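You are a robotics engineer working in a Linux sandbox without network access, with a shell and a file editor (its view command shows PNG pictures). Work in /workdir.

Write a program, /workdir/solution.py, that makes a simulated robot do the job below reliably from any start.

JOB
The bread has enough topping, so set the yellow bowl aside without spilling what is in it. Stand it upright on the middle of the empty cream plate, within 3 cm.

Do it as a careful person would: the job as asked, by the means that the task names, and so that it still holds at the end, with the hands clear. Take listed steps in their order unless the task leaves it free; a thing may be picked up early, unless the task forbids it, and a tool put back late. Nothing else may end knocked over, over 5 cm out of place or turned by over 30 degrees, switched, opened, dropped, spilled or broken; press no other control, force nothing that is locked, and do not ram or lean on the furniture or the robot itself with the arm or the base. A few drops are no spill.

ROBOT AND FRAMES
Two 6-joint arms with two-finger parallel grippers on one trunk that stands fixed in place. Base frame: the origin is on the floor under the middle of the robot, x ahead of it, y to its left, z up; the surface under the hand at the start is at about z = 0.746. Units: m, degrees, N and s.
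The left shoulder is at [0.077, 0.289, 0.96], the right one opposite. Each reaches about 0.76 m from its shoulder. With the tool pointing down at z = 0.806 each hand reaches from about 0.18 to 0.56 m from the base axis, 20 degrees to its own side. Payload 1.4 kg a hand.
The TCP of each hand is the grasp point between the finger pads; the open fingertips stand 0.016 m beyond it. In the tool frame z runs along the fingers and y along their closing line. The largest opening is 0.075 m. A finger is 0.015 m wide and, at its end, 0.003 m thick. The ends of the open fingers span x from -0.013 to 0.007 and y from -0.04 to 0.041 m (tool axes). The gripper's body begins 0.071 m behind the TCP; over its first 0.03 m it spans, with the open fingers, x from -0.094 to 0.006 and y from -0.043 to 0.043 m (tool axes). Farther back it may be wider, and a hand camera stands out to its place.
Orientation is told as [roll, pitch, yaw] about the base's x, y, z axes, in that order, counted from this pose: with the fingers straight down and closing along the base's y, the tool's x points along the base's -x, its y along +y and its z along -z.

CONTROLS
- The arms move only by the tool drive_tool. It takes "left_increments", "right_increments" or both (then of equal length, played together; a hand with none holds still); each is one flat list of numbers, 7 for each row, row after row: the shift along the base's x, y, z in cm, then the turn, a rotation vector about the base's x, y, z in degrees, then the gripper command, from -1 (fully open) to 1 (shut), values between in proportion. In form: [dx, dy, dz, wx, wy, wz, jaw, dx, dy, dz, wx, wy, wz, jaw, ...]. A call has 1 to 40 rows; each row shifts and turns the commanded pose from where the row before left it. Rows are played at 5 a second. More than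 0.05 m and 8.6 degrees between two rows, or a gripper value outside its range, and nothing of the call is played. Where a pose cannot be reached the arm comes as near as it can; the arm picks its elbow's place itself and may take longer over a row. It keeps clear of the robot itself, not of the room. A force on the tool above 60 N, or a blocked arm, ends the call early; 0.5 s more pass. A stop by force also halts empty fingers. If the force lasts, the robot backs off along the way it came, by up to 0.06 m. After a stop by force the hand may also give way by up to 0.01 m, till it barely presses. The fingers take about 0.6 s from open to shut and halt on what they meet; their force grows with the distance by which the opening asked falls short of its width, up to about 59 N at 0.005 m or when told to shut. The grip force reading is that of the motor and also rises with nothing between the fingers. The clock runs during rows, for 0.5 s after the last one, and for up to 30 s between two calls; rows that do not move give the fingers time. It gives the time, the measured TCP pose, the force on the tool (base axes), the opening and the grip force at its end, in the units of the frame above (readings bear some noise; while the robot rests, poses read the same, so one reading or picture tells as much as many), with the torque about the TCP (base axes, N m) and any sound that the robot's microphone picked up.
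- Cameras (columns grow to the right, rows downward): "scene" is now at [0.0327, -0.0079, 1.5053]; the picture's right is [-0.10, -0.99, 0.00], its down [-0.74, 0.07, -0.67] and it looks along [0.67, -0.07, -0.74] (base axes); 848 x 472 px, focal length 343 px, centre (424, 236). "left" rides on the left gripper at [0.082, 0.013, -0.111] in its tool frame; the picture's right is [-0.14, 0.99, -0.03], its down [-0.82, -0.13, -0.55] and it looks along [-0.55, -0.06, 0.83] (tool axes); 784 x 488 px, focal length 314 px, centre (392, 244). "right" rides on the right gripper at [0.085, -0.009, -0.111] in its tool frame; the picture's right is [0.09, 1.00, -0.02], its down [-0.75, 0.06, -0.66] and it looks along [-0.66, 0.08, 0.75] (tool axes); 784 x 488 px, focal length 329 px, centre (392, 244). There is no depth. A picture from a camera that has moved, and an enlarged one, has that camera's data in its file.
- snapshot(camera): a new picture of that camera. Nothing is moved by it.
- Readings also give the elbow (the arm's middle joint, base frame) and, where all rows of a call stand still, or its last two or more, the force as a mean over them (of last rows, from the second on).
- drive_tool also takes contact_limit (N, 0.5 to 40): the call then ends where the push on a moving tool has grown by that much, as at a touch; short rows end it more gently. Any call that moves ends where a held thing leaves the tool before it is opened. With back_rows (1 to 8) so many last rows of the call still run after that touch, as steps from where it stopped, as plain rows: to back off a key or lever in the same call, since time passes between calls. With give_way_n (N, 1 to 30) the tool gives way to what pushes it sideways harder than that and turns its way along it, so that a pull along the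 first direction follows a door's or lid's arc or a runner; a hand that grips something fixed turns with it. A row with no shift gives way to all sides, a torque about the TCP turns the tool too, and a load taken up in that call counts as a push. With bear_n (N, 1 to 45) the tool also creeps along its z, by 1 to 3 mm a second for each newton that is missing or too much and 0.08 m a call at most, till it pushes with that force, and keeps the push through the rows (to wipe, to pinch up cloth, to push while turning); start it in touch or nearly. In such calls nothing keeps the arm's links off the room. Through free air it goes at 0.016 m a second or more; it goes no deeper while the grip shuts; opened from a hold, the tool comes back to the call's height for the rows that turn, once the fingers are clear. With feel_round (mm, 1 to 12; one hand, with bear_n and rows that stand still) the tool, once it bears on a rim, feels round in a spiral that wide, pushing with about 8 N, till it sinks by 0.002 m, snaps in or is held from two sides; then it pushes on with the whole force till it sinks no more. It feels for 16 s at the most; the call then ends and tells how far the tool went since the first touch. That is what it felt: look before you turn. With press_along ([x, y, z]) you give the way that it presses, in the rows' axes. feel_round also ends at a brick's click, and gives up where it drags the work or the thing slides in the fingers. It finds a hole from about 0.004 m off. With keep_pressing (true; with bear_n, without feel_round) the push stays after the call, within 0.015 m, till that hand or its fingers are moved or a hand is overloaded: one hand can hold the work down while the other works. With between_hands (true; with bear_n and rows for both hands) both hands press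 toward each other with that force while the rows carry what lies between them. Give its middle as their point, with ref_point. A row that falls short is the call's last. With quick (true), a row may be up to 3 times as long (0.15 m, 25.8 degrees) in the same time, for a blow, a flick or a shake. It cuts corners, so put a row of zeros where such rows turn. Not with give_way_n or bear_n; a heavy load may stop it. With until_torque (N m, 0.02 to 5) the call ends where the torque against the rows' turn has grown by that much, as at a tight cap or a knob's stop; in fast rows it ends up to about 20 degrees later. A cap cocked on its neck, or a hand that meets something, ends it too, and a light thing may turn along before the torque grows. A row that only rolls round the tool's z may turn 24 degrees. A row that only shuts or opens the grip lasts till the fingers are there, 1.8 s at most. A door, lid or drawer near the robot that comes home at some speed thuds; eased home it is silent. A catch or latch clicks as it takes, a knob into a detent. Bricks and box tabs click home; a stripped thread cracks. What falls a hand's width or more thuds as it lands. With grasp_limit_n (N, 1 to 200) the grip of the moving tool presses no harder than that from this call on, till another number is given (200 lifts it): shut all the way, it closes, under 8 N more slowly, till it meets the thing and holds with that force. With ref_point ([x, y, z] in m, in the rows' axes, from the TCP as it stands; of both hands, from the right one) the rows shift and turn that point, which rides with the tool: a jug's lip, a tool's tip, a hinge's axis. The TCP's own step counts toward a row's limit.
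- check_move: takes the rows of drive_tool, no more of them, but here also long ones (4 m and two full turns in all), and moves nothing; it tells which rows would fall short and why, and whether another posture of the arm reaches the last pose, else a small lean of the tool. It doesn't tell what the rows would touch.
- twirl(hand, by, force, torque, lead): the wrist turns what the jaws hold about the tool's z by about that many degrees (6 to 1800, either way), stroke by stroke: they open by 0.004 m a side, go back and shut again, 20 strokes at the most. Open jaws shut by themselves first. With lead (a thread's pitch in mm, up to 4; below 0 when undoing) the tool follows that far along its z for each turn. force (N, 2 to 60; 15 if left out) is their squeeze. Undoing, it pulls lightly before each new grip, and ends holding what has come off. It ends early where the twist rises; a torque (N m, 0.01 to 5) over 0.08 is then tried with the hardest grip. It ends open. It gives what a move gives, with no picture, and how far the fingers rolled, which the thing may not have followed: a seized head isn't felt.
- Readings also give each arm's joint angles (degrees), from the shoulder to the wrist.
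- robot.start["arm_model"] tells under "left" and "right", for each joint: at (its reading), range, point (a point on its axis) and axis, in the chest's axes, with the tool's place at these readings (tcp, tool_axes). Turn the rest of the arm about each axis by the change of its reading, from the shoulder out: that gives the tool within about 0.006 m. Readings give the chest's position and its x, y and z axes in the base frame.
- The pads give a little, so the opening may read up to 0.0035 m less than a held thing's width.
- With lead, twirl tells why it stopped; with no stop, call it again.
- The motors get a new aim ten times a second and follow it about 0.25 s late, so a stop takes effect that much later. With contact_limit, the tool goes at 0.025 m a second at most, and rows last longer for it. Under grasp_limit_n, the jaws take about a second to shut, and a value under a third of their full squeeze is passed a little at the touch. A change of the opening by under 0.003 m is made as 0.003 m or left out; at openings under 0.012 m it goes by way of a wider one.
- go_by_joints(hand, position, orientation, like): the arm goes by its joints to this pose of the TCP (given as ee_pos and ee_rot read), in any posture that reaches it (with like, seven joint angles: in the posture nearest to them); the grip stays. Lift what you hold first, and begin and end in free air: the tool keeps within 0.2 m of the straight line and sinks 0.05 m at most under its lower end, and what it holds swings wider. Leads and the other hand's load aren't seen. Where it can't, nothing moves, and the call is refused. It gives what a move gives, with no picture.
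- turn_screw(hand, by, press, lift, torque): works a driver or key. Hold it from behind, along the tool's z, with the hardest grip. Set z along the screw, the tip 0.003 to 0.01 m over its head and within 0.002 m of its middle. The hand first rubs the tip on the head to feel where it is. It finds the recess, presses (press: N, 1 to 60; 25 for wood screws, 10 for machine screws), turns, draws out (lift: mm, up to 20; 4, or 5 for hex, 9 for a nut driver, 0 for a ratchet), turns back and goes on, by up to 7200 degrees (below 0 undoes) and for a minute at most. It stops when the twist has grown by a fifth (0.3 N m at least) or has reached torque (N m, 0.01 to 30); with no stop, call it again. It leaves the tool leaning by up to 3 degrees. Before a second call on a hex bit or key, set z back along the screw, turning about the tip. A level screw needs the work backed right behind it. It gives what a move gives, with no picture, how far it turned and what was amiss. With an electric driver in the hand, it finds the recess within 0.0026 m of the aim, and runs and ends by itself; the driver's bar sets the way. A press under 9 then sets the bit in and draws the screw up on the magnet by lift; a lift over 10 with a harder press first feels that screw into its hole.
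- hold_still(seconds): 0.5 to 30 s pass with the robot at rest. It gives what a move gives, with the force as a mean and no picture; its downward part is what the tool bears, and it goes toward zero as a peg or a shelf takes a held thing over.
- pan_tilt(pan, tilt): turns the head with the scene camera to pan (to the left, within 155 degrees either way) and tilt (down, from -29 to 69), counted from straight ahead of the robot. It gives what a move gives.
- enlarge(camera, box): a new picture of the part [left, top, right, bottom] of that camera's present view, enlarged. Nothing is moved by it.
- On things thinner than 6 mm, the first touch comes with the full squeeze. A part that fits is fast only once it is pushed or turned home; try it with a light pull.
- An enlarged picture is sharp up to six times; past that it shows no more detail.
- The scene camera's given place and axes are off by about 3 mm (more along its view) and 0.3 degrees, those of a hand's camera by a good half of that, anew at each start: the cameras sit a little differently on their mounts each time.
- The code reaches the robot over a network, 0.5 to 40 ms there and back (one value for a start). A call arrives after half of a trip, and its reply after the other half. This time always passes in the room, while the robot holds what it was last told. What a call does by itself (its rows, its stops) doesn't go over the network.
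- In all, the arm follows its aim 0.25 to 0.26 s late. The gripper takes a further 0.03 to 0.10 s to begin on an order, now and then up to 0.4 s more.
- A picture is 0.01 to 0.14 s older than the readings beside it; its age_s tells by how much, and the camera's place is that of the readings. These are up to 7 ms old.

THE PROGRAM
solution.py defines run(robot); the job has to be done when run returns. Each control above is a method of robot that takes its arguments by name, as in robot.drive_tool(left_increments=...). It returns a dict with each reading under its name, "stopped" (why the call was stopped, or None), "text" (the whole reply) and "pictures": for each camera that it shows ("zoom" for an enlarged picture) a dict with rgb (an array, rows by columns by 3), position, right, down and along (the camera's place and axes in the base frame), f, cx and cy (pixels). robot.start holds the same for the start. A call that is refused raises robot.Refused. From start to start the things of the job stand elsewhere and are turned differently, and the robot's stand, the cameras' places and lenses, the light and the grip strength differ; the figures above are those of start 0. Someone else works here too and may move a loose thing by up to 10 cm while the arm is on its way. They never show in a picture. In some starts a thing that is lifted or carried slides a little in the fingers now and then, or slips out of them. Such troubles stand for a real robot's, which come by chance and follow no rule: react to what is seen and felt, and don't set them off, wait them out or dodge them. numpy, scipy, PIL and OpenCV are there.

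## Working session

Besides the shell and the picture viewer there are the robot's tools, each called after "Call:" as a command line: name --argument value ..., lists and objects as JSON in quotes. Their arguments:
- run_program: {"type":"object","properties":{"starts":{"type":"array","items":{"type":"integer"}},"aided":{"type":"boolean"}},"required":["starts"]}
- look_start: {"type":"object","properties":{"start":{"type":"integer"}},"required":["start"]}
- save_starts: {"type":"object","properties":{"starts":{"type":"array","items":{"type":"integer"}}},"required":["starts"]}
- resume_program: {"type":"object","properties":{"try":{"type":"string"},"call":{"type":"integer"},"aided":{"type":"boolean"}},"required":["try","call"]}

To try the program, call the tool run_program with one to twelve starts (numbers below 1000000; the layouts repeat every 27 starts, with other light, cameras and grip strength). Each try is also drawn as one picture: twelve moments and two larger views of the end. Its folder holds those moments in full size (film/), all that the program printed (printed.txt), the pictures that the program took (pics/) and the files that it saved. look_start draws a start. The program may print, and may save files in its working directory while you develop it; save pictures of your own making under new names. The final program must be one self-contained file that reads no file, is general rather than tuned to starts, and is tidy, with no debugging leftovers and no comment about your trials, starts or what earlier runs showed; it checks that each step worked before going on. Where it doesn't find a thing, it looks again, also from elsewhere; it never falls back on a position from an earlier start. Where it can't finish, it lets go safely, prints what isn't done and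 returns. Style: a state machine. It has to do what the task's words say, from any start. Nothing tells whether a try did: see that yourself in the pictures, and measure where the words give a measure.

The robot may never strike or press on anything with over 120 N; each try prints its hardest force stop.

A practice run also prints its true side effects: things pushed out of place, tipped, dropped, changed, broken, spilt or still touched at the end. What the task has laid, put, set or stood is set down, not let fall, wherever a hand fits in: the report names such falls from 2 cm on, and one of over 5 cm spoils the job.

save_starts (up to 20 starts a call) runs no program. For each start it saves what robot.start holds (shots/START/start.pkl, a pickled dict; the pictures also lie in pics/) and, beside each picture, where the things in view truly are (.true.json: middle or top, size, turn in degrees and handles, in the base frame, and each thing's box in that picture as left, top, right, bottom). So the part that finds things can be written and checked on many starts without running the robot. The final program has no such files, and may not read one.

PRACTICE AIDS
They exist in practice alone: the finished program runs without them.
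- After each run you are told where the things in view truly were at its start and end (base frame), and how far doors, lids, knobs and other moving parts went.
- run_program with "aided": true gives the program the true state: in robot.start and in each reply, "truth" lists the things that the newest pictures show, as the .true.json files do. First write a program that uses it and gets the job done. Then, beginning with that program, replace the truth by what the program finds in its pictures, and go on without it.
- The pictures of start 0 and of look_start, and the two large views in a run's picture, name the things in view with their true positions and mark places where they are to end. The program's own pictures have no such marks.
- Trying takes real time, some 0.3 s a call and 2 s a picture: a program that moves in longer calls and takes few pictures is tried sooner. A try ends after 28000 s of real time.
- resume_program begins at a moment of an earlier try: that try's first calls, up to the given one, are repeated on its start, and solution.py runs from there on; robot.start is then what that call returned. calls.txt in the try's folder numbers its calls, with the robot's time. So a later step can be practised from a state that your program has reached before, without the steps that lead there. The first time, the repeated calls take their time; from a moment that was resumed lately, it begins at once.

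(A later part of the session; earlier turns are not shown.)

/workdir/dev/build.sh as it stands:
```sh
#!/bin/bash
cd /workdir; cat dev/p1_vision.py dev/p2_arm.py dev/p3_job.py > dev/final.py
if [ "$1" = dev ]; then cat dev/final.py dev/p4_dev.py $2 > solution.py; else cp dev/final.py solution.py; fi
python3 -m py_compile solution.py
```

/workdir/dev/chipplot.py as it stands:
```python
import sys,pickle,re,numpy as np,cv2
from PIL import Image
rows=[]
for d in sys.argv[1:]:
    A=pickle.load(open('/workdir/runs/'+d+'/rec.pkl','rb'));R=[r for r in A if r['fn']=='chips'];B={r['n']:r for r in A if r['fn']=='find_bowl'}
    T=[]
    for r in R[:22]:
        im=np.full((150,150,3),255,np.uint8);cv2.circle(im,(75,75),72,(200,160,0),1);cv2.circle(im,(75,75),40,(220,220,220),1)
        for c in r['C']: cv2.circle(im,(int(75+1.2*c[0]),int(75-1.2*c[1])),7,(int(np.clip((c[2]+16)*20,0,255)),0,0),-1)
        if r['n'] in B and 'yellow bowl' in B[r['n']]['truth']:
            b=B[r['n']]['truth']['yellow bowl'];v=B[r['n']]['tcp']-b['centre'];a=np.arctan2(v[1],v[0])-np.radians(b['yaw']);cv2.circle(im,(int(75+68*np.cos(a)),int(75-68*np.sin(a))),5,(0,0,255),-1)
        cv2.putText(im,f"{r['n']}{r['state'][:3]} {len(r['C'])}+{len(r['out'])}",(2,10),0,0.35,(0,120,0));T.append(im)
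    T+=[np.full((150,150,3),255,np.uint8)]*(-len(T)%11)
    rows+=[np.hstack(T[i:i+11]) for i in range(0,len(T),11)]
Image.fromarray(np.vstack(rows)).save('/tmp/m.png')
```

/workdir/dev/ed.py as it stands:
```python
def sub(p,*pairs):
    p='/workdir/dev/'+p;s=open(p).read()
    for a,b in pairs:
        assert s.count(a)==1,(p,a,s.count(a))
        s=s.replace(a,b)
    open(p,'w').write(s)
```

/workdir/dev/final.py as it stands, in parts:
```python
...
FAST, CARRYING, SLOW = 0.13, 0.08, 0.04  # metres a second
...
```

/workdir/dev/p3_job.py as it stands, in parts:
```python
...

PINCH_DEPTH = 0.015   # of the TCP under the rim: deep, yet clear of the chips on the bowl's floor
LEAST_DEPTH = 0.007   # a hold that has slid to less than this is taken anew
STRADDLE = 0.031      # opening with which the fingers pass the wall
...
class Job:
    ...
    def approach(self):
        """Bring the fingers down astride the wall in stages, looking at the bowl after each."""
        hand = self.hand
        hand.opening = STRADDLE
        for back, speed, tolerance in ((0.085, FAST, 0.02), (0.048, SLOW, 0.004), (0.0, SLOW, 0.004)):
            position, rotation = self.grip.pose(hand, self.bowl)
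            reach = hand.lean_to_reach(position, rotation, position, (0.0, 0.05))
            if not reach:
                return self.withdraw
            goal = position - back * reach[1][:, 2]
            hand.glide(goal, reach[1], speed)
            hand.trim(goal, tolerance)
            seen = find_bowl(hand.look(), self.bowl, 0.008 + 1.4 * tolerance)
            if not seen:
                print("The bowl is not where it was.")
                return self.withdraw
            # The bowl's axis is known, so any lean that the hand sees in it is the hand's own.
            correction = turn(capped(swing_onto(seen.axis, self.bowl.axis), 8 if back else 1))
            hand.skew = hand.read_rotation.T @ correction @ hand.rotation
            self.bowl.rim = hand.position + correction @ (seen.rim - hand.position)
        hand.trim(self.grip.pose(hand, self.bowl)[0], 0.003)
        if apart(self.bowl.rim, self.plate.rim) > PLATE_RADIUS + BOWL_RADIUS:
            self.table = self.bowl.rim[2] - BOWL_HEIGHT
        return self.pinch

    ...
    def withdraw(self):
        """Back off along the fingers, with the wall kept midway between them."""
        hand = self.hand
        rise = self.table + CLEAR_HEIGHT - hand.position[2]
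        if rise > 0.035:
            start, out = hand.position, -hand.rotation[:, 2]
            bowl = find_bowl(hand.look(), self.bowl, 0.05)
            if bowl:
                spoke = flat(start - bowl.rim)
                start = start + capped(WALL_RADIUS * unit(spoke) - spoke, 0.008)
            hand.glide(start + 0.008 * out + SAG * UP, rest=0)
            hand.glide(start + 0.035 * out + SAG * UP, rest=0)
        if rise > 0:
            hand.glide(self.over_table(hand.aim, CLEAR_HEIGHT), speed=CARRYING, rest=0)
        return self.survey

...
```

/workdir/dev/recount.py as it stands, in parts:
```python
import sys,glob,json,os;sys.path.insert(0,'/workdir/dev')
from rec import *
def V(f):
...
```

View /tmp/m.png

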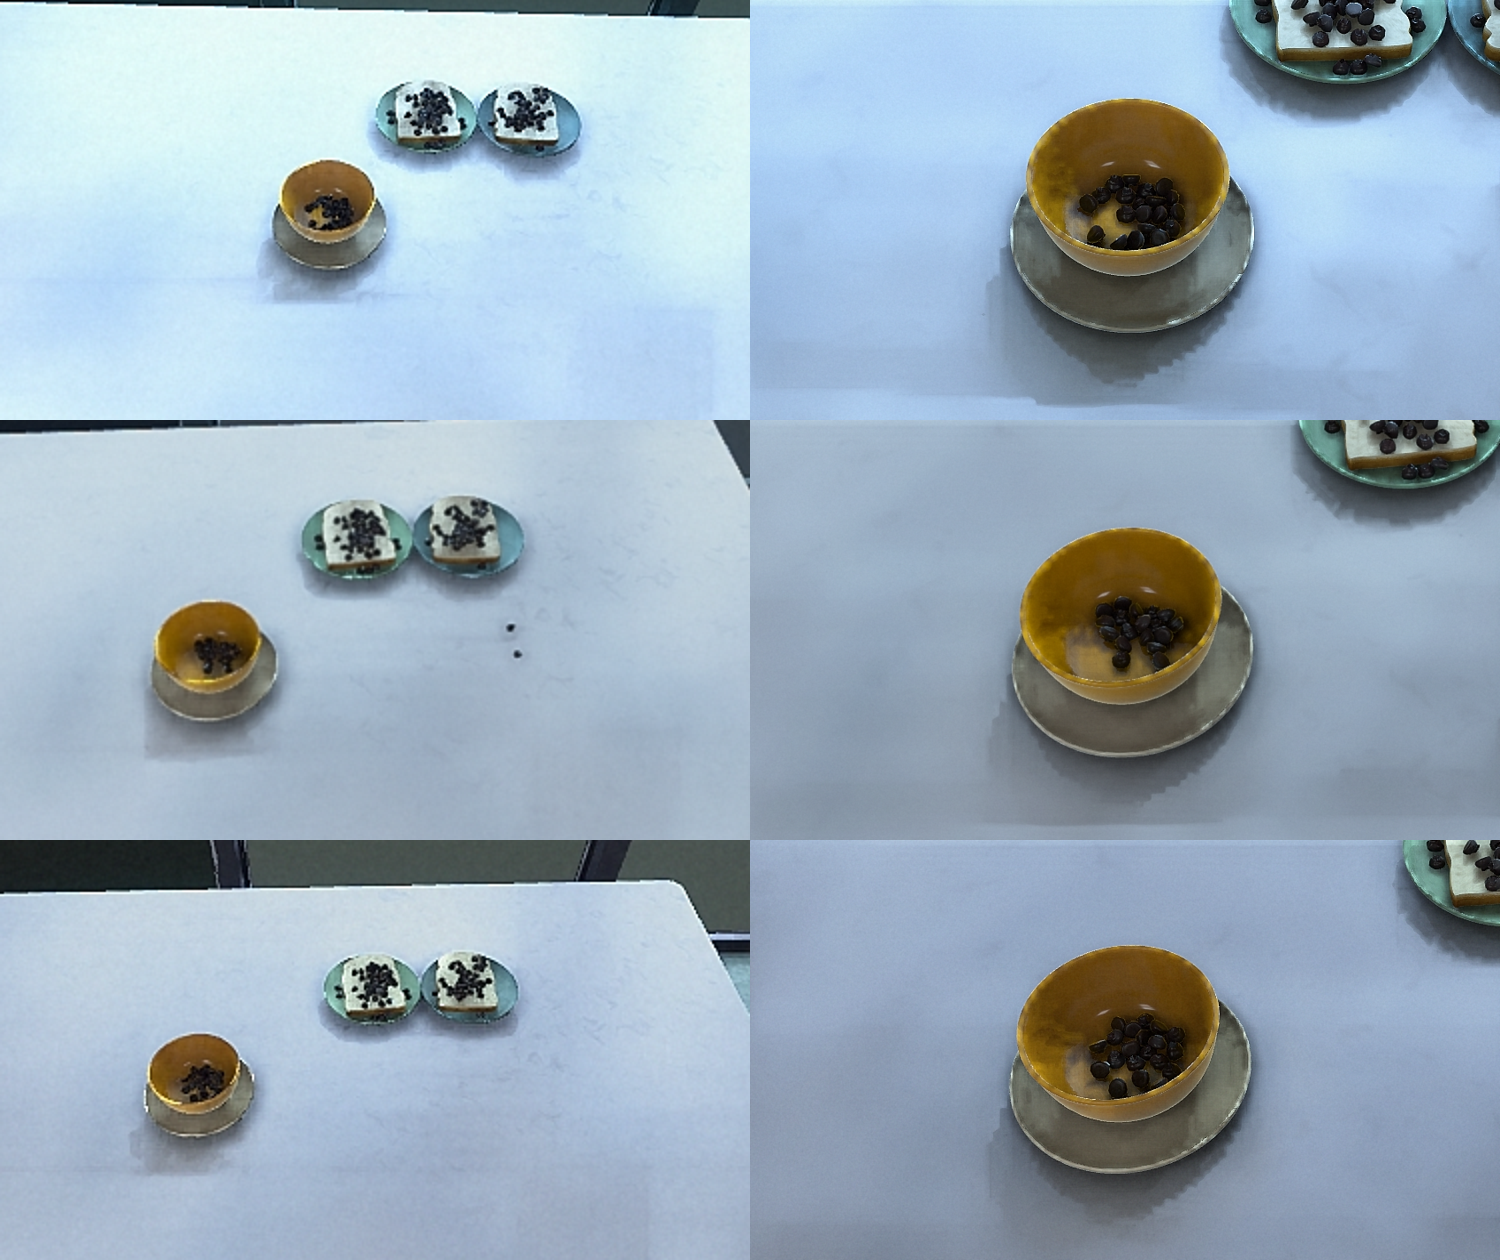

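```bash
cd /workdir && sed 's/^from rec import \*/from rec import *\nimport final_old as F/' dev/recount.py > /tmp/recount.py && python3 /tmp/recount.py '022*' '023*' > /tmp/rc.txt 2>&1; grep OUT /tmp/rc.txt; tail -2 /tmp/rc.txt; python3 - <<'EOF'
import json,glob,numpy as np
E=[]
for f in sorted(glob.glob('/workdir/runs/02[123]*/cycles.jsonl')):
    L=[json.loads(l) for l in open(f)]
    for r in L:
        if r['shut']['depth']<0.0105: continue
        ev='lost' in r or r['up']['same']<0.5*r['up']['n']
        E.append((r['shut']['F'],ev,'lost' in r,np.nan if 'lost' in r else (r['up']['depth']-r['shut']['depth'])*1000,np.nan if 'lost' in r else r['up']['same']/max(r['up']['n'],1),np.nan if 'lost' in r else (r['up']['gap']-r['shut']['gap'])*1000))
E=np.array(E,float)
for lo,hi in((0,16.5),(16.5,25),(25,35),(35,52),(52,70)):
    a=E[(E[:,0]>lo)&(E[:,0]<=hi)];e=a[a[:,1]>0];q=a[a[:,1]==0]
    print(lo,hi,'n',len(a),'events',len(e),'lost',e[:,2].sum(),'depth change ev/quiet',np.nanmean(e[:,3]).round(1),np.nanmean(q[:,3]).round(1),'same',np.nanmean(e[:,4]).round(2),np.nanmean(q[:,4]).round(2),'gap',np.nanmean(e[:,5]).round(2),np.nanmean(q[:,5]).round(2))
EOF
```

```text
d3 start111:0 F23 sw-15 n14 ->-4 n9 h2    OUT 7+0
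d4 start111:59 F19 sw-15 n6 ->-1 n5 h0    OUT 1+0
d5 start111:24 F9 sw-15 n7 LOST    OUT 0+1
d5 start111:55 F22 sw-15 n7 ->6 n6 h0    OUT 1+0
d6 _start30:38 F20 sw-15 n5 ->1 n5 h1    OUT 1+0
d6 start111:8 F13 sw-15 n9 ->6 n9 h0    OUT 0+1
d6 _start30:9 F19 sw-15 n14 ->3 n5 h4    OUT 9+1
d6 start111:30 F24 sw-15 n9 ->8 n7 h0    OUT 1+0
d8 start138:4 F20 sw-15 n14 ->3 n13 h3    OUT 5+0
d9 _start30:25 F59 sw-22 n14 ->8 n9 h2    OUT 2+0
d9 _start30:63 F30 sw-12 n13 ->5 n9 h0    OUT 1+0
d11 start138:24 F9 sw-15 n13 ->8 n13 h0    OUT 1+0
d11 start138:18 F48 sw-22 n10 ->20 n5 h0    OUT 1+0
d12 _start30:0 F59 sw-12 n14 ->10 n14 h0    OUT 1+0
d12 start111:6 F18 sw-15 n9 ->10 n9 h0    OUT 1+0
d13 start138:10 F20 sw-12 n14 ->12 n14 h1    OUT 2+0
d13 start138:58 F19 sw-22 n7 ->12 n12 h0    OUT 1+0
d17 start138:16 F52 sw-22 n8 ->20 n10 h0    OUT 0+1
d17 start111:11 F34 sw-12 n14 ->20 n14 h0 
d17 _start30:41 F50 sw-12 n13 ->15 n13 h0 
0 16.5 n 85 events 13 lost 8.0 depth change ev/quiet -0.0 0.3 same 0.16 0.97 gap -0.3 -0.11
16.5 25 n 123 events 30 lost 0.0 depth change ev/quiet -0.4 1.5 same 0.09 0.92 gap -0.36 -0.09
25 35 n 73 events 29 lost 0.0 depth change ev/quiet 1.1 1.8 same 0.13 0.9 gap -0.33 -0.23
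35 52 n 82 events 17 lost 0.0 depth change ev/quiet 3.1 2.8 same 0.13 0.87 gap -0.42 -0.27
52 70 n 66 events 18 lost 0.0 depth change ev/quiet 0.3 1.2 same 0.1 0.91 gap -0.38 -0.1
```

```bash
cd /workdir && python3 - <<'EOF'
import sys;sys.path.insert(0,'dev')
from ed import sub
sub('p3_job.py',("PINCH_DEPTH = 0.015","PINCH_DEPTH = 0.018"),("LEAST_DEPTH = 0.007","LEAST_DEPTH = 0.008"),
("(0.085, FAST, 0.02), (0.048, SLOW, 0.004)","(0.088, FAST, 0.02), (0.051, SLOW, 0.004)"),
("start + 0.035 * out","start + 0.038 * out"))
EOF
dev/build.sh dev
```

```text
(no output)
```

Call:
run_program --starts '[62,60,61,89,66,83,92,93,94,110]' --aided true

```text
start 62: the program ran to its end; ended at 58 s after 51 calls; force stops 0; side effects: none; picture: runs/031_start62/film.png
truly, at the start (base frame, m): yellow bowl middle [0.557, -0.059, 0.777], turned 45.0 degrees; plate middle [0.561, 0.158, 0.761], turned 154.0 degrees; chocolate chip middle [0.572, -0.044, 0.761], turned 6.0 degrees; chocolate chip middle [0.537, -0.083, 0.762], turned 101.0 degrees; chocolate chip middle [0.571, -0.059, 0.761], turned 103.0 degrees
truly, at the end (base frame, m): yellow bowl middle [0.571, 0.155, 0.787], turned 57.0 degrees; plate middle [0.561, 0.158, 0.761], turned 154.0 degrees; pink bowl middle [0.562, 0.672, 0.777], turned -65.0 degrees
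The bowl stands 21.7 cm from the plate's middle.
The bowl stands 1.4 cm from the plate's middle.
Done: the bowl stands upright on the middle of the plate, and no spill is seen.

start 60: the program ran to its end; ended at 65 s after 50 calls; force stops 0; side effects: chip bowl was pushed out of place; picture: runs/031_start60/film.png
truly, at the start (base frame, m): yellow bowl middle [0.535, -0.277, 0.772], turned 151.0 degrees; plate middle [0.599, 0.022, 0.757], turned -177.0 degrees; chocolate chip middle [0.526, -0.292, 0.757], turned 92.0 degrees; chocolate chip middle [0.545, -0.293, 0.756], turned 151.0 degrees
truly, at the end (base frame, m): yellow bowl middle [0.6, 0.015, 0.782], turned 90.0 degrees; plate middle [0.599, 0.022, 0.757], turned -177.0 degrees
The bowl stands 30.4 cm from the plate's middle.
The bowl stands 0.8 cm from the plate's middle.
Done: the bowl stands upright on the middle of the plate, and no spill is seen.

start 61: the program ran to its end; ended at 114 s after 90 calls; force stops 0; side effects: none; picture: runs/031_start61/film.png
truly, at the start (base frame, m): yellow bowl middle [0.524, -0.278, 0.773], turned -135.0 degrees; plate middle [0.638, 0.091, 0.758], turned 76.0 degrees; chocolate chip middle [0.537, -0.29, 0.758], turned 166.0 degrees
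truly, at the end (base frame, m): yellow bowl middle [0.64, 0.091, 0.784], turned 76.0 degrees; plate middle [0.638, 0.091, 0.758], turned 76.0 degrees; pink bowl middle [0.608, 0.584, 0.773], turned -76.0 degrees
The bowl stands 38.6 cm from the plate's middle.
The bowl stands 26.2 cm from the plate's middle.
The bowl stands 0.7 cm from the plate's middle.
Done: the bowl stands upright on the middle of the plate, and no spill is seen.

start 89: the program ran to its end; ended at 58 s after 52 calls; force stops 0; side effects: none; picture: runs/031_start89/film.png
truly, at the start (base frame, m): yellow bowl middle [0.557, -0.059, 0.777], turned 45.0 degrees; plate middle [0.561, 0.158, 0.761], turned 154.0 degrees; chocolate chip middle [0.572, -0.044, 0.761], turned 6.0 degrees; chocolate chip middle [0.571, -0.059, 0.761], turned 103.0 degrees; chocolate chip middle [0.58, -0.05, 0.764], turned -69.0 degrees; chocolate chip middle [0.581, -0.065, 0.771], turned -159.0 degrees; chocolate chip middle [0.579, -0.062, 0.761], turned 5.0 degrees; chocolate chip middle [0.591, -0.064, 0.774], turned 109.0 degrees
truly, at the end (base frame, m): yellow bowl middle [0.573, 0.155, 0.787], turned 61.0 degrees; plate middle [0.561, 0.158, 0.761], turned 154.0 degrees; pink bowl middle [0.562, 0.672, 0.777], turned -65.0 degrees
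The bowl stands 21.6 cm from the plate's middle.
The bowl stands 1.4 cm from the plate's middle.
Done: the bowl stands upright on the middle of the plate, and no spill is seen.

start 66: the program ran to its end; ended at 103 s after 86 calls; force stops 0; side effects: none; picture: runs/031_start66/film.png
truly, at the start (base frame, m): yellow bowl middle [0.507, -0.279, 0.785], turned 9.0 degrees; plate middle [0.532, 0.157, 0.769], turned 163.0 degrees; chocolate chip middle [0.477, -0.287, 0.77], turned 65.0 degrees; chocolate chip middle [0.489, -0.272, 0.769], turned 9.0 degrees; chocolate chip middle [0.504, -0.261, 0.769], turned -51.0 degrees; chocolate chip middle [0.494, -0.298, 0.769], turned 74.0 degrees; chocolate chip middle [0.506, -0.283, 0.769], turned -80.0 degrees; chocolate chip middle [0.5, -0.307, 0.77], turned 48.0 degrees; chocolate chip middle [0.512, -0.272, 0.769], turned 5.0 degrees; chocolate chip middle [0.523, -0.299, 0.779], turned 165.0 degrees; chocolate chip middle [0.519, -0.287, 0.769], turned 67.0 degrees; chocolate chip middle [0.512, -0.307, 0.769], turned -87.0 degrees; chocolate chip middle [0.519, -0.307, 0.773], turned 80.0 degrees; chocolate chip middle [0.532, -0.303, 0.782], turned 73.0 degrees; chocolate chip middle [0.523, -0.315, 0.776], turned -28.0 degrees; chocolate chip middle [0.523, -0.295, 0.769], turned -32.0 degrees
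truly, at the end (base frame, m): yellow bowl middle [0.535, 0.158, 0.795], turned 51.0 degrees; plate middle [0.539, 0.155, 0.769], turned 163.0 degrees; pink bowl middle [0.613, 0.575, 0.785], turned -65.0 degrees; chocolate chip middle [0.536, 0.179, 0.78], turned -33.0 degrees
The bowl stands 43.6 cm from the plate's middle.
The bowl stands 25.9 cm from the plate's middle.
The bowl stands 0.4 cm from the plate's middle.
Not fully done: the bowl is in place, but 1 chip(s) seem to be spilled.

start 83: the program ran to its end; ended at 185 s after 145 calls; force stops 0; side effects: none; picture: runs/031_start83/film.png
truly, at the start (base frame, m): yellow bowl middle [0.523, -0.219, 0.766], turned -74.0 degrees; plate middle [0.571, 0.198, 0.751], turned 83.0 degrees; chocolate chip middle [0.49, -0.239, 0.758], turned -111.0 degrees; chocolate chip middle [0.502, -0.246, 0.764], turned -10.0 degrees; chocolate chip middle [0.497, -0.235, 0.755], turned -3.0 degrees; chocolate chip middle [0.494, -0.216, 0.751], turned -35.0 degrees; chocolate chip middle [0.506, -0.237, 0.76], turned 82.0 degrees; chocolate chip middle [0.496, -0.227, 0.751], turned -170.0 degrees; chocolate chip middle [0.503, -0.209, 0.751], turned -9.0 degrees; chocolate chip middle [0.502, -0.249, 0.754], turned 106.0 degrees; chocolate chip middle [0.512, -0.19, 0.752], turned -18.0 degrees; chocolate chip middle [0.51, -0.237, 0.75], turned -114.0 degrees; chocolate chip middle [0.516, -0.232, 0.751], turned -16.0 degrees; chocolate chip middle [0.519, -0.219, 0.751], turned -163.0 degrees; chocolate chip middle [0.52, -0.243, 0.753], turned 171.0 degrees; chocolate chip middle [0.528, -0.201, 0.75], turned -74.0 degrees
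truly, at the end (base frame, m): yellow bowl middle [0.573, 0.201, 0.777], turned -16.0 degrees; plate middle [0.571, 0.198, 0.751], turned 83.0 degrees; chocolate chip middle [0.545, 0.207, 0.762], turned 39.0 degrees; chocolate chip middle [0.56, 0.215, 0.761], turned -20.0 degrees
The bowl stands 41.6 cm from the plate's middle.
The bowl stands 27.9 cm from the plate's middle.
The plate has been moved.
The bowl stands 0.9 cm from the plate's middle.
Done: the bowl stands upright on the middle of the plate, and no spill is seen.

start 92: the program ran to its end; ended at 53 s after 45 calls; force stops 0; side effects: none; picture: runs/031_start92/film.png
truly, at the start (base frame, m): yellow bowl middle [0.515, -0.135, 0.783], turned 15.0 degrees; plate middle [0.531, 0.13, 0.768], turned -71.0 degrees; chocolate chip middle [0.519, -0.128, 0.768], turned 12.0 degrees; chocolate chip middle [0.515, -0.139, 0.768], turned -73.0 degrees; chocolate chip middle [0.505, -0.155, 0.768], turned 80.0 degrees; chocolate chip middle [0.536, -0.13, 0.768], turned -23.0 degrees; chocolate chip middle [0.528, -0.142, 0.768], turned 73.0 degrees; chocolate chip middle [0.54, -0.139, 0.771], turned -99.0 degrees; chocolate chip middle [0.512, -0.164, 0.768], turned 55.0 degrees; chocolate chip middle [0.534, -0.153, 0.777], turned 172.0 degrees; chocolate chip middle [0.548, -0.134, 0.768], turned 84.0 degrees; chocolate chip middle [0.523, -0.163, 0.768], turned -80.0 degrees; chocolate chip middle [0.543, -0.156, 0.781], turned 80.0 degrees; chocolate chip middle [0.531, -0.161, 0.772], turned 87.0 degrees; chocolate chip middle [0.545, -0.148, 0.768], turned -64.0 degrees; chocolate chip middle [0.535, -0.168, 0.775], turned -21.0 degrees
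truly, at the end (base frame, m): yellow bowl middle [0.531, 0.135, 0.794], turned 44.0 degrees; plate middle [0.531, 0.13, 0.768], turned -71.0 degrees
The bowl stands 26.5 cm from the plate's middle.
The bowl stands 0.5 cm from the plate's middle.
Done: the bowl stands upright on the middle of the plate, and no spill is seen.

start 93: the program ran to its end; ended at 98 s after 86 calls; force stops 0; side effects: none; picture: runs/031_start93/film.png
truly, at the start (base frame, m): yellow bowl middle [0.507, -0.279, 0.785], turned 9.0 degrees; plate middle [0.532, 0.157, 0.769], turned 163.0 degrees; chocolate chip middle [0.5, -0.307, 0.77], turned 48.0 degrees; chocolate chip middle [0.523, -0.315, 0.776], turned -28.0 degrees; chocolate chip middle [0.512, -0.307, 0.769], turned -87.0 degrees; chocolate chip middle [0.519, -0.307, 0.773], turned 80.0 degrees; chocolate chip middle [0.523, -0.299, 0.779], turned 165.0 degrees; chocolate chip middle [0.532, -0.303, 0.782], turned 73.0 degrees; chocolate chip middle [0.523, -0.295, 0.769], turned -32.0 degrees; chocolate chip middle [0.519, -0.287, 0.769], turned 67.0 degrees; chocolate chip middle [0.534, -0.304, 0.772], turned -171.0 degrees; chocolate chip middle [0.535, -0.295, 0.769], turned -71.0 degrees; chocolate chip middle [0.531, -0.286, 0.772], turned -106.0 degrees; chocolate chip middle [0.528, -0.276, 0.769], turned -30.0 degrees; chocolate chip middle [0.539, -0.282, 0.77], turned 77.0 degrees
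truly, at the end (base frame, m): yellow bowl middle [0.537, 0.152, 0.795], turned 60.0 degrees; plate middle [0.532, 0.157, 0.769], turned 163.0 degrees; pink bowl middle [0.613, 0.575, 0.785], turned -65.0 degrees
The bowl stands 43.4 cm from the plate's middle.
The bowl stands 25.5 cm from the plate's middle.
The bowl stands 0.7 cm from the plate's middle.
Done: the bowl stands upright on the middle of the plate, and no spill is seen.

start 94: the program ran to its end; ended at 60 s after 55 calls; force stops 0; side effects: none; picture: runs/031_start94/film.png
truly, at the start (base frame, m): yellow bowl middle [0.437, -0.121, 0.769], turned -6.0 degrees; plate middle [0.588, 0.194, 0.754], turned 48.0 degrees; chocolate chip middle [0.443, -0.159, 0.761], turned -43.0 degrees; chocolate chip middle [0.423, -0.146, 0.754], turned 34.0 degrees; chocolate chip middle [0.442, -0.151, 0.758], turned 66.0 degrees; chocolate chip middle [0.421, -0.11, 0.753], turned -6.0 degrees; chocolate chip middle [0.454, -0.15, 0.767], turned 58.0 degrees; chocolate chip middle [0.434, -0.149, 0.754], turned -102.0 degrees; chocolate chip middle [0.439, -0.103, 0.753], turned -65.0 degrees; chocolate chip middle [0.447, -0.144, 0.763], turned 150.0 degrees; chocolate chip middle [0.42, -0.135, 0.754], turned 59.0 degrees; chocolate chip middle [0.443, -0.115, 0.753], turned -10.0 degrees; chocolate chip middle [0.448, -0.14, 0.753], turned -46.0 degrees; chocolate chip middle [0.435, -0.125, 0.753], turned -95.0 degrees; chocolate chip middle [0.46, -0.143, 0.753], turned -85.0 degrees; chocolate chip middle [0.446, -0.132, 0.753], turned 52.0 degrees
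truly, at the end (base frame, m): yellow bowl middle [0.591, 0.194, 0.779], turned 43.0 degrees; plate middle [0.587, 0.194, 0.754], turned 48.0 degrees
The bowl stands 34.8 cm from the plate's middle.
The plate has been moved.
The bowl stands 0.6 cm from the plate's middle.
Done: the bowl stands upright on the middle of the plate, and no spill is seen.

start 110: the program ran to its end; ended at 111 s after 91 calls; force stops 0; side effects: none; picture: runs/031_start110/film.png
truly, at the start (base frame, m): yellow bowl middle [0.523, -0.219, 0.766], turned -74.0 degrees; plate middle [0.571, 0.198, 0.751], turned 83.0 degrees; chocolate chip middle [0.502, -0.246, 0.764], turned -10.0 degrees; chocolate chip middle [0.512, -0.19, 0.752], turned -18.0 degrees; chocolate chip middle [0.506, -0.237, 0.76], turned 82.0 degrees; chocolate chip middle [0.51, -0.237, 0.75], turned -114.0 degrees; chocolate chip middle [0.524, -0.252, 0.751], turned -6.0 degrees; chocolate chip middle [0.528, -0.201, 0.75], turned -74.0 degrees; chocolate chip middle [0.52, -0.243, 0.753], turned 171.0 degrees; chocolate chip middle [0.516, -0.232, 0.751], turned -16.0 degrees; chocolate chip middle [0.529, -0.24, 0.751], turned -113.0 degrees
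truly, at the end (base frame, m): yellow bowl middle [0.579, 0.193, 0.777], turned 43.0 degrees; plate middle [0.571, 0.198, 0.751], turned 83.0 degrees
The bowl stands 41.9 cm from the plate's middle.
The bowl stands 32.0 cm from the plate's middle.
The bowl stands 1.1 cm from the plate's middle.
Done: the bowl stands upright on the middle of the plate, and no spill is seen.
```

```bash
cd /workdir && python3 dev/brief.py '031*' | cut -c1-420; for n in 83 94; do echo == $n; grep -n "plate_rims\|PLAN \|ALIGN" runs/031_start$n/log.txt | cut -c1-170; done; grep -v "chips same\|HELD\|CARRY" runs/031_start83/log.txt | awk '/ALIGN/{f=1} f' | cut -c1-150 | head -30; python3 dev/chipplot.py 031_start60 031_start62 031_start89
```

```text
031_start110
   r(-1,105,15)>90F sk-0.,-1.4,0.3 PIN z767t2d22 z793t3d23 z798t1d23 z798t1d23 LOW z781t1d22 td8:[2,1,13] WIT z766t0
   l(-1,45,15)>15T sk-1.5,-0.1,0.4 PIN z767t1!4/14d17 z796t2d19 z795t0d18 z800t1d18 z808t1d18 ALI z808t1 LOW z792t1d18 td8:[4,-2,10] WIT z777t0
031_start60
   r(1,105,22)>22T sk-1.2,-0.3,0.4 PIN z773t1!1/12d17 z804t2d18 z803t2d18 z811t2!0/12d16 z811t1d16 ALI z811t1 LOW z793t1!8/14d16 td7:[3,1,11] WIT z782t0
031_start61
   r(1,120,15)>0F sk0.9,0.3,-0.2 PIN z774t2d23 z810t3d24 z802t3d22 z803t1d19 LOW z782t1d16 td7:[8,6,11] WIT z773t0
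   l(1,90,22)>22T sk-0.3,-1.3,-0.1 PIN z775t3d20 z800t2d21 z805t2d21 z819t2d21 ALI z819t2 LOW z805t2d21 td10:[4,-3,13] WIT z784t0
031_start62
   l(1,15,15)>15T sk2.6,2.7,-0.1 PIN z779t5!5/14d23 z798t4!0/14d23 z805t2d23 z805t1d23 ALI z805t1 LOW z802t0d23 td8:[5,-3,12] WIT z787t0
031_start66
   r(-1,45,15)>60F sk0.7,-0.7,-0. PIN z785t0d17 z811t4d17 z816t2d17 z821t1d17 LOW z796t0d17 td7:[5,2,10] WIT z785t0
   l(1,15,15)>15T sk-0.4,0.9,0.3 PIN z785t1d17 z807t4!1/14d17 z816t2d17 z817t1d16 ALI z817t1 LOW z812t1d16 td9:[7,-4,12] WIT z795t0
031_start83
    z766t0 z766t0
   r(-1,75,15)>60F sk0.6,-0.8,-0. PIN z766t1!6/14d16 z794t2d18 z797t2d17 z804t1d17 LOW z781t0d16 td8:[3,0,12] WIT z766t0 z766t0 z766t0
   l(1,15,15)>15T sk0.5,2.2,0.3 PIN z767t2d17 z794t6d19 z797t2d19 z798t1d19 z808t1d19 ALI z808t1 z805t1d19 z807t1d19 ALI z807t1 LOW z791t1d18 td8:[6,1,11] WIT z777t0
031_start89
   l(1,15,15)>15T sk2.3,2.7,-0. PIN z778t3!6/14d21 z799t4d22 z803t2d22 z807t1d21 ALI z807t1 LOW z803t0d22 td8:[5,-2,11] WIT z787t0
031_start92
   r(-1,30,28)>28T sk1.4,-0.6,-0.6 PIN z784t1!7/14d18 z815t2d19 z820t2d16 z820t1d16 ALI z820t1 LOW z803t1d15 td7:[3,1,13] WIT z794t0
031_start93
   r(-1,30,15)>30F sk1.1,-0.8,-0.1 PIN z785t1!4/14d17 z813t3d17 z816t1d17 z820t1d16 LOW z798t0d16 td8:[8,4,11] WIT z785t0
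   l(1,15,15)>15T sk-0.5,0.6,0.2 PIN z785t1d16 z811t5d17 z815t2d17 z817t1d18 ALI z817t1 LOW z810t1d17 td8:[6,-4,11] WIT z795t0
031_start94
   l(-1,15,15)>15T sk1.6,-4.1,0.4 PIN z770t2!5/14d17 z795t2d18 z798t2d18 z799t1d18 z808t1d17 ALI z808t1 z802t1d17 z808t1d17 ALI z808t1 LOW z796t1d17 td8:[2,-1,11] WIT z779t0
== 83
9:      plate_rims 
11:      plate_rims 
17:      plate_rims [571, 193, 766] t1.1 s0.57/1.00
19:      plate_rims 
25:      plate_rims 
27:      plate_rims 
33:      plate_rims [569, 192, 767] t1.4 s0.57/1.00
35:      plate_rims 
42:      plate_rims [560, 191, 764] t3.4 s0.49/0.54
45:      plate_rims [563, 190, 763] t2.2 s0.58/1.00 ; [562, 190, 763] t2.3 s0.57/1.00
48:      plate_rims 
57:      plate_rims [546, 208, 763] t3.0 s0.64/0.84
60:      plate_rims [547, 208, 764] t1.3 s0.76/1.00
63:   PLAN right Grip(side=-1, around=75, swing=15) put 60 place [460, -60, 741] False table 0.7408 heap [9, -43, 0]
140:      plate_rims [575, 193, 756] t2.7 s0.53/1.00
142:      plate_rims 
148:      plate_rims [576, 196, 756] t0.4 s0.59/1.00
150:      plate_rims 
156:      plate_rims [577, 198, 755] t0.2 s0.50/1.00
158:      plate_rims 
164:      plate_rims [576, 195, 755] t0.6 s0.59/1.00
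166:      plate_rims 
174:      plate_rims [568, 191, 755] t2.3 s0.50/0.56
177:      plate_rims [563, 190, 762] t2.3 s0.62/1.00
180:      plate_rims 
189:      plate_rims [556, 215, 754] t2.2 s0.77/1.00
192:      plate_rims [549, 212, 761] t2.3 s0.82/1.00
195:   PLAN left Grip(side=1, around=15, swing=15) put 15 place [549, 212, 749] True table 0.7393 heap [51, -7, 0]
245:ALIGN
252:      plate_rims [571, 193, 763] t0.9 s0.49/0.60
253:      plate_rims 
267:ALIGN
273:      plate_rims [568, 193, 768] t1.1 s0.56/0.63 ; [568, 193, 768] t1.0 s0.56/0.63
274:      plate_rims 
309:      plate_rims 
311:      plate_rims [570, 193, 765] t0.5 s0.64/0.66
== 94
8:      plate_rims [588, 190, 765] t1.8 s0.97/1.00 ; [770, -22, 765] t4.7 s0.43/1.00 ; [770, -40, 766] t2.6 s0.38/1.00
10:      plate_rims [587, 189, 768] t0.3 s1.00/1.00 ; [587, 189, 768] t0.3 s0.99/1.00
12:   PLAN left Grip(side=-1, around=15, swing=15) put 15 place [587, 189, 761] True table 0.7506 heap [9, -23, 0]
59:ALIGN
65:      plate_rims [586, 189, 769] t0.6 s0.48/0.62
66:      plate_rims [591, 203, 757] t0.8 s0.59/0.59
80:ALIGN
86:      plate_rims [586, 189, 770] t0.7 s0.61/0.63 ; [586, 189, 770] t0.6 s0.61/0.63
87:      plate_rims [592, 203, 758] t1.2 s0.63/0.63 ; [592, 203, 758] t1.2 s0.63/0.63 ; [592, 204, 752] t2.7 s0.52/0.64
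122:      plate_rims [777, -24, 753] t5.3 s0.53/1.00 ; [592, 194, 757] t0.6 s0.50/0.63 ; [780, -40, 756] t2.8 s0.40/1.00
124:      plate_rims [587, 189, 769] t0.4 s0.64/0.66
ALIGN
  #114 snapshot left |  bowl [543, 215, 808] t1 y-16.0 | plate [571, 198, 751] t0 y83.0
      find_bowl [546, 209, 833] t0.7 s0.69/0.79
  #115 pan_tilt {'pan': 0, 'tilt': 54}
  #116 snapshot scene |  bowl [543, 215, 807] t1 y-16.0 | plate [571, 198, 751] t0 y83.0
  #117 enlarge scene |  bowl [543, 215, 807] t1 y-16.0 | plate [571, 198, 751] t0 y83.0
      plate_rims [571, 193, 763] t0.9 s0.49/0.60
      plate_rims 
  #118 163.4 l n2 p [489, 214, 812] lag [-2, -1, -2] F [3, 0, -2] gap 0.0056 25.8 q [108, 20, 75, -73] 
  #119 snapshot left |  bowl [541, 215, 805] t1 y-16.0 | plate [571, 198, 751] t0 y83.0
      find_bowl [543, 208, 831] t1.0 s0.70/0.79
  #120 165.1 l n5 p [513, 202, 814] lag [-4, 1, 0] F [-5, 2, 0] gap 0.0056 26.3 q [101, 23, 75, -73] 
  #121 snapshot left |  bowl [565, 204, 807] t1 y-16.0 | plate [571, 198, 751] t0 y83.0
      find_bowl [567, 195, 833] t0.5 s0.68/0.79
ALIGN
  #122 snapshot left |  bowl [565, 204, 807] t1 y-16.0 | plate [571, 198, 751] t0 y83.0
      find_bowl [567, 195, 833] t0.5 s0.68/0.79
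  #123 snapshot scene |  bowl [565, 204, 807] t1 y-16.0 | plate [571, 198, 751] t0 y83.0
  #124 enlarge scene |  bowl [565, 204, 807] t1 y-16.0 | plate [571, 198, 751] t0 y83.0
      plate_rims [568, 193, 768] t1.1 s0.56/0.63 ; [568, 193, 768] t1.0 s0.56/0.63
      plate_rims 
LOWER
  #125 166.8 l n4 p [514, 201, 798] lag [-1, 1, 3] F [0, 0, 1] gap 0.0056 26.1 q [102, 20, 75, -73] 
  #126 snapshot left |  bowl [567, 203, 791] t1 y-16.0 | plate [571, 198, 751] t0 y83.0
      find_bowl [569, 194, 816] t0.3 s0.73/0.79
  #127 167.6 l n1 p [514, 201, 794] lag [-2, 2, 2] F [-1, 2, 1] gap 0.0056 26.3 q [102, 19, 75, -73] 
TOUCH_DOWN
  #128 168.3 l n1 p [514, 201, 792] lag [-1, 2, 3] F [-2, 1, 2] gap 0.0056 26.4 q [102, 19, 75, -73] 
  #129 169.0 l n1 p [514, 201, 789] lag [-1, 2, 3] F [0, 1, 2] gap 0.0056 26.3 q [102, 18, 75, -73] 
  #130 169.8 l n1 p [515, 201, 786] lag [-1, 2, 3] F [0, 0, 2] gap 0.0056 26.1 q [102, 18, 75, -73] 
```

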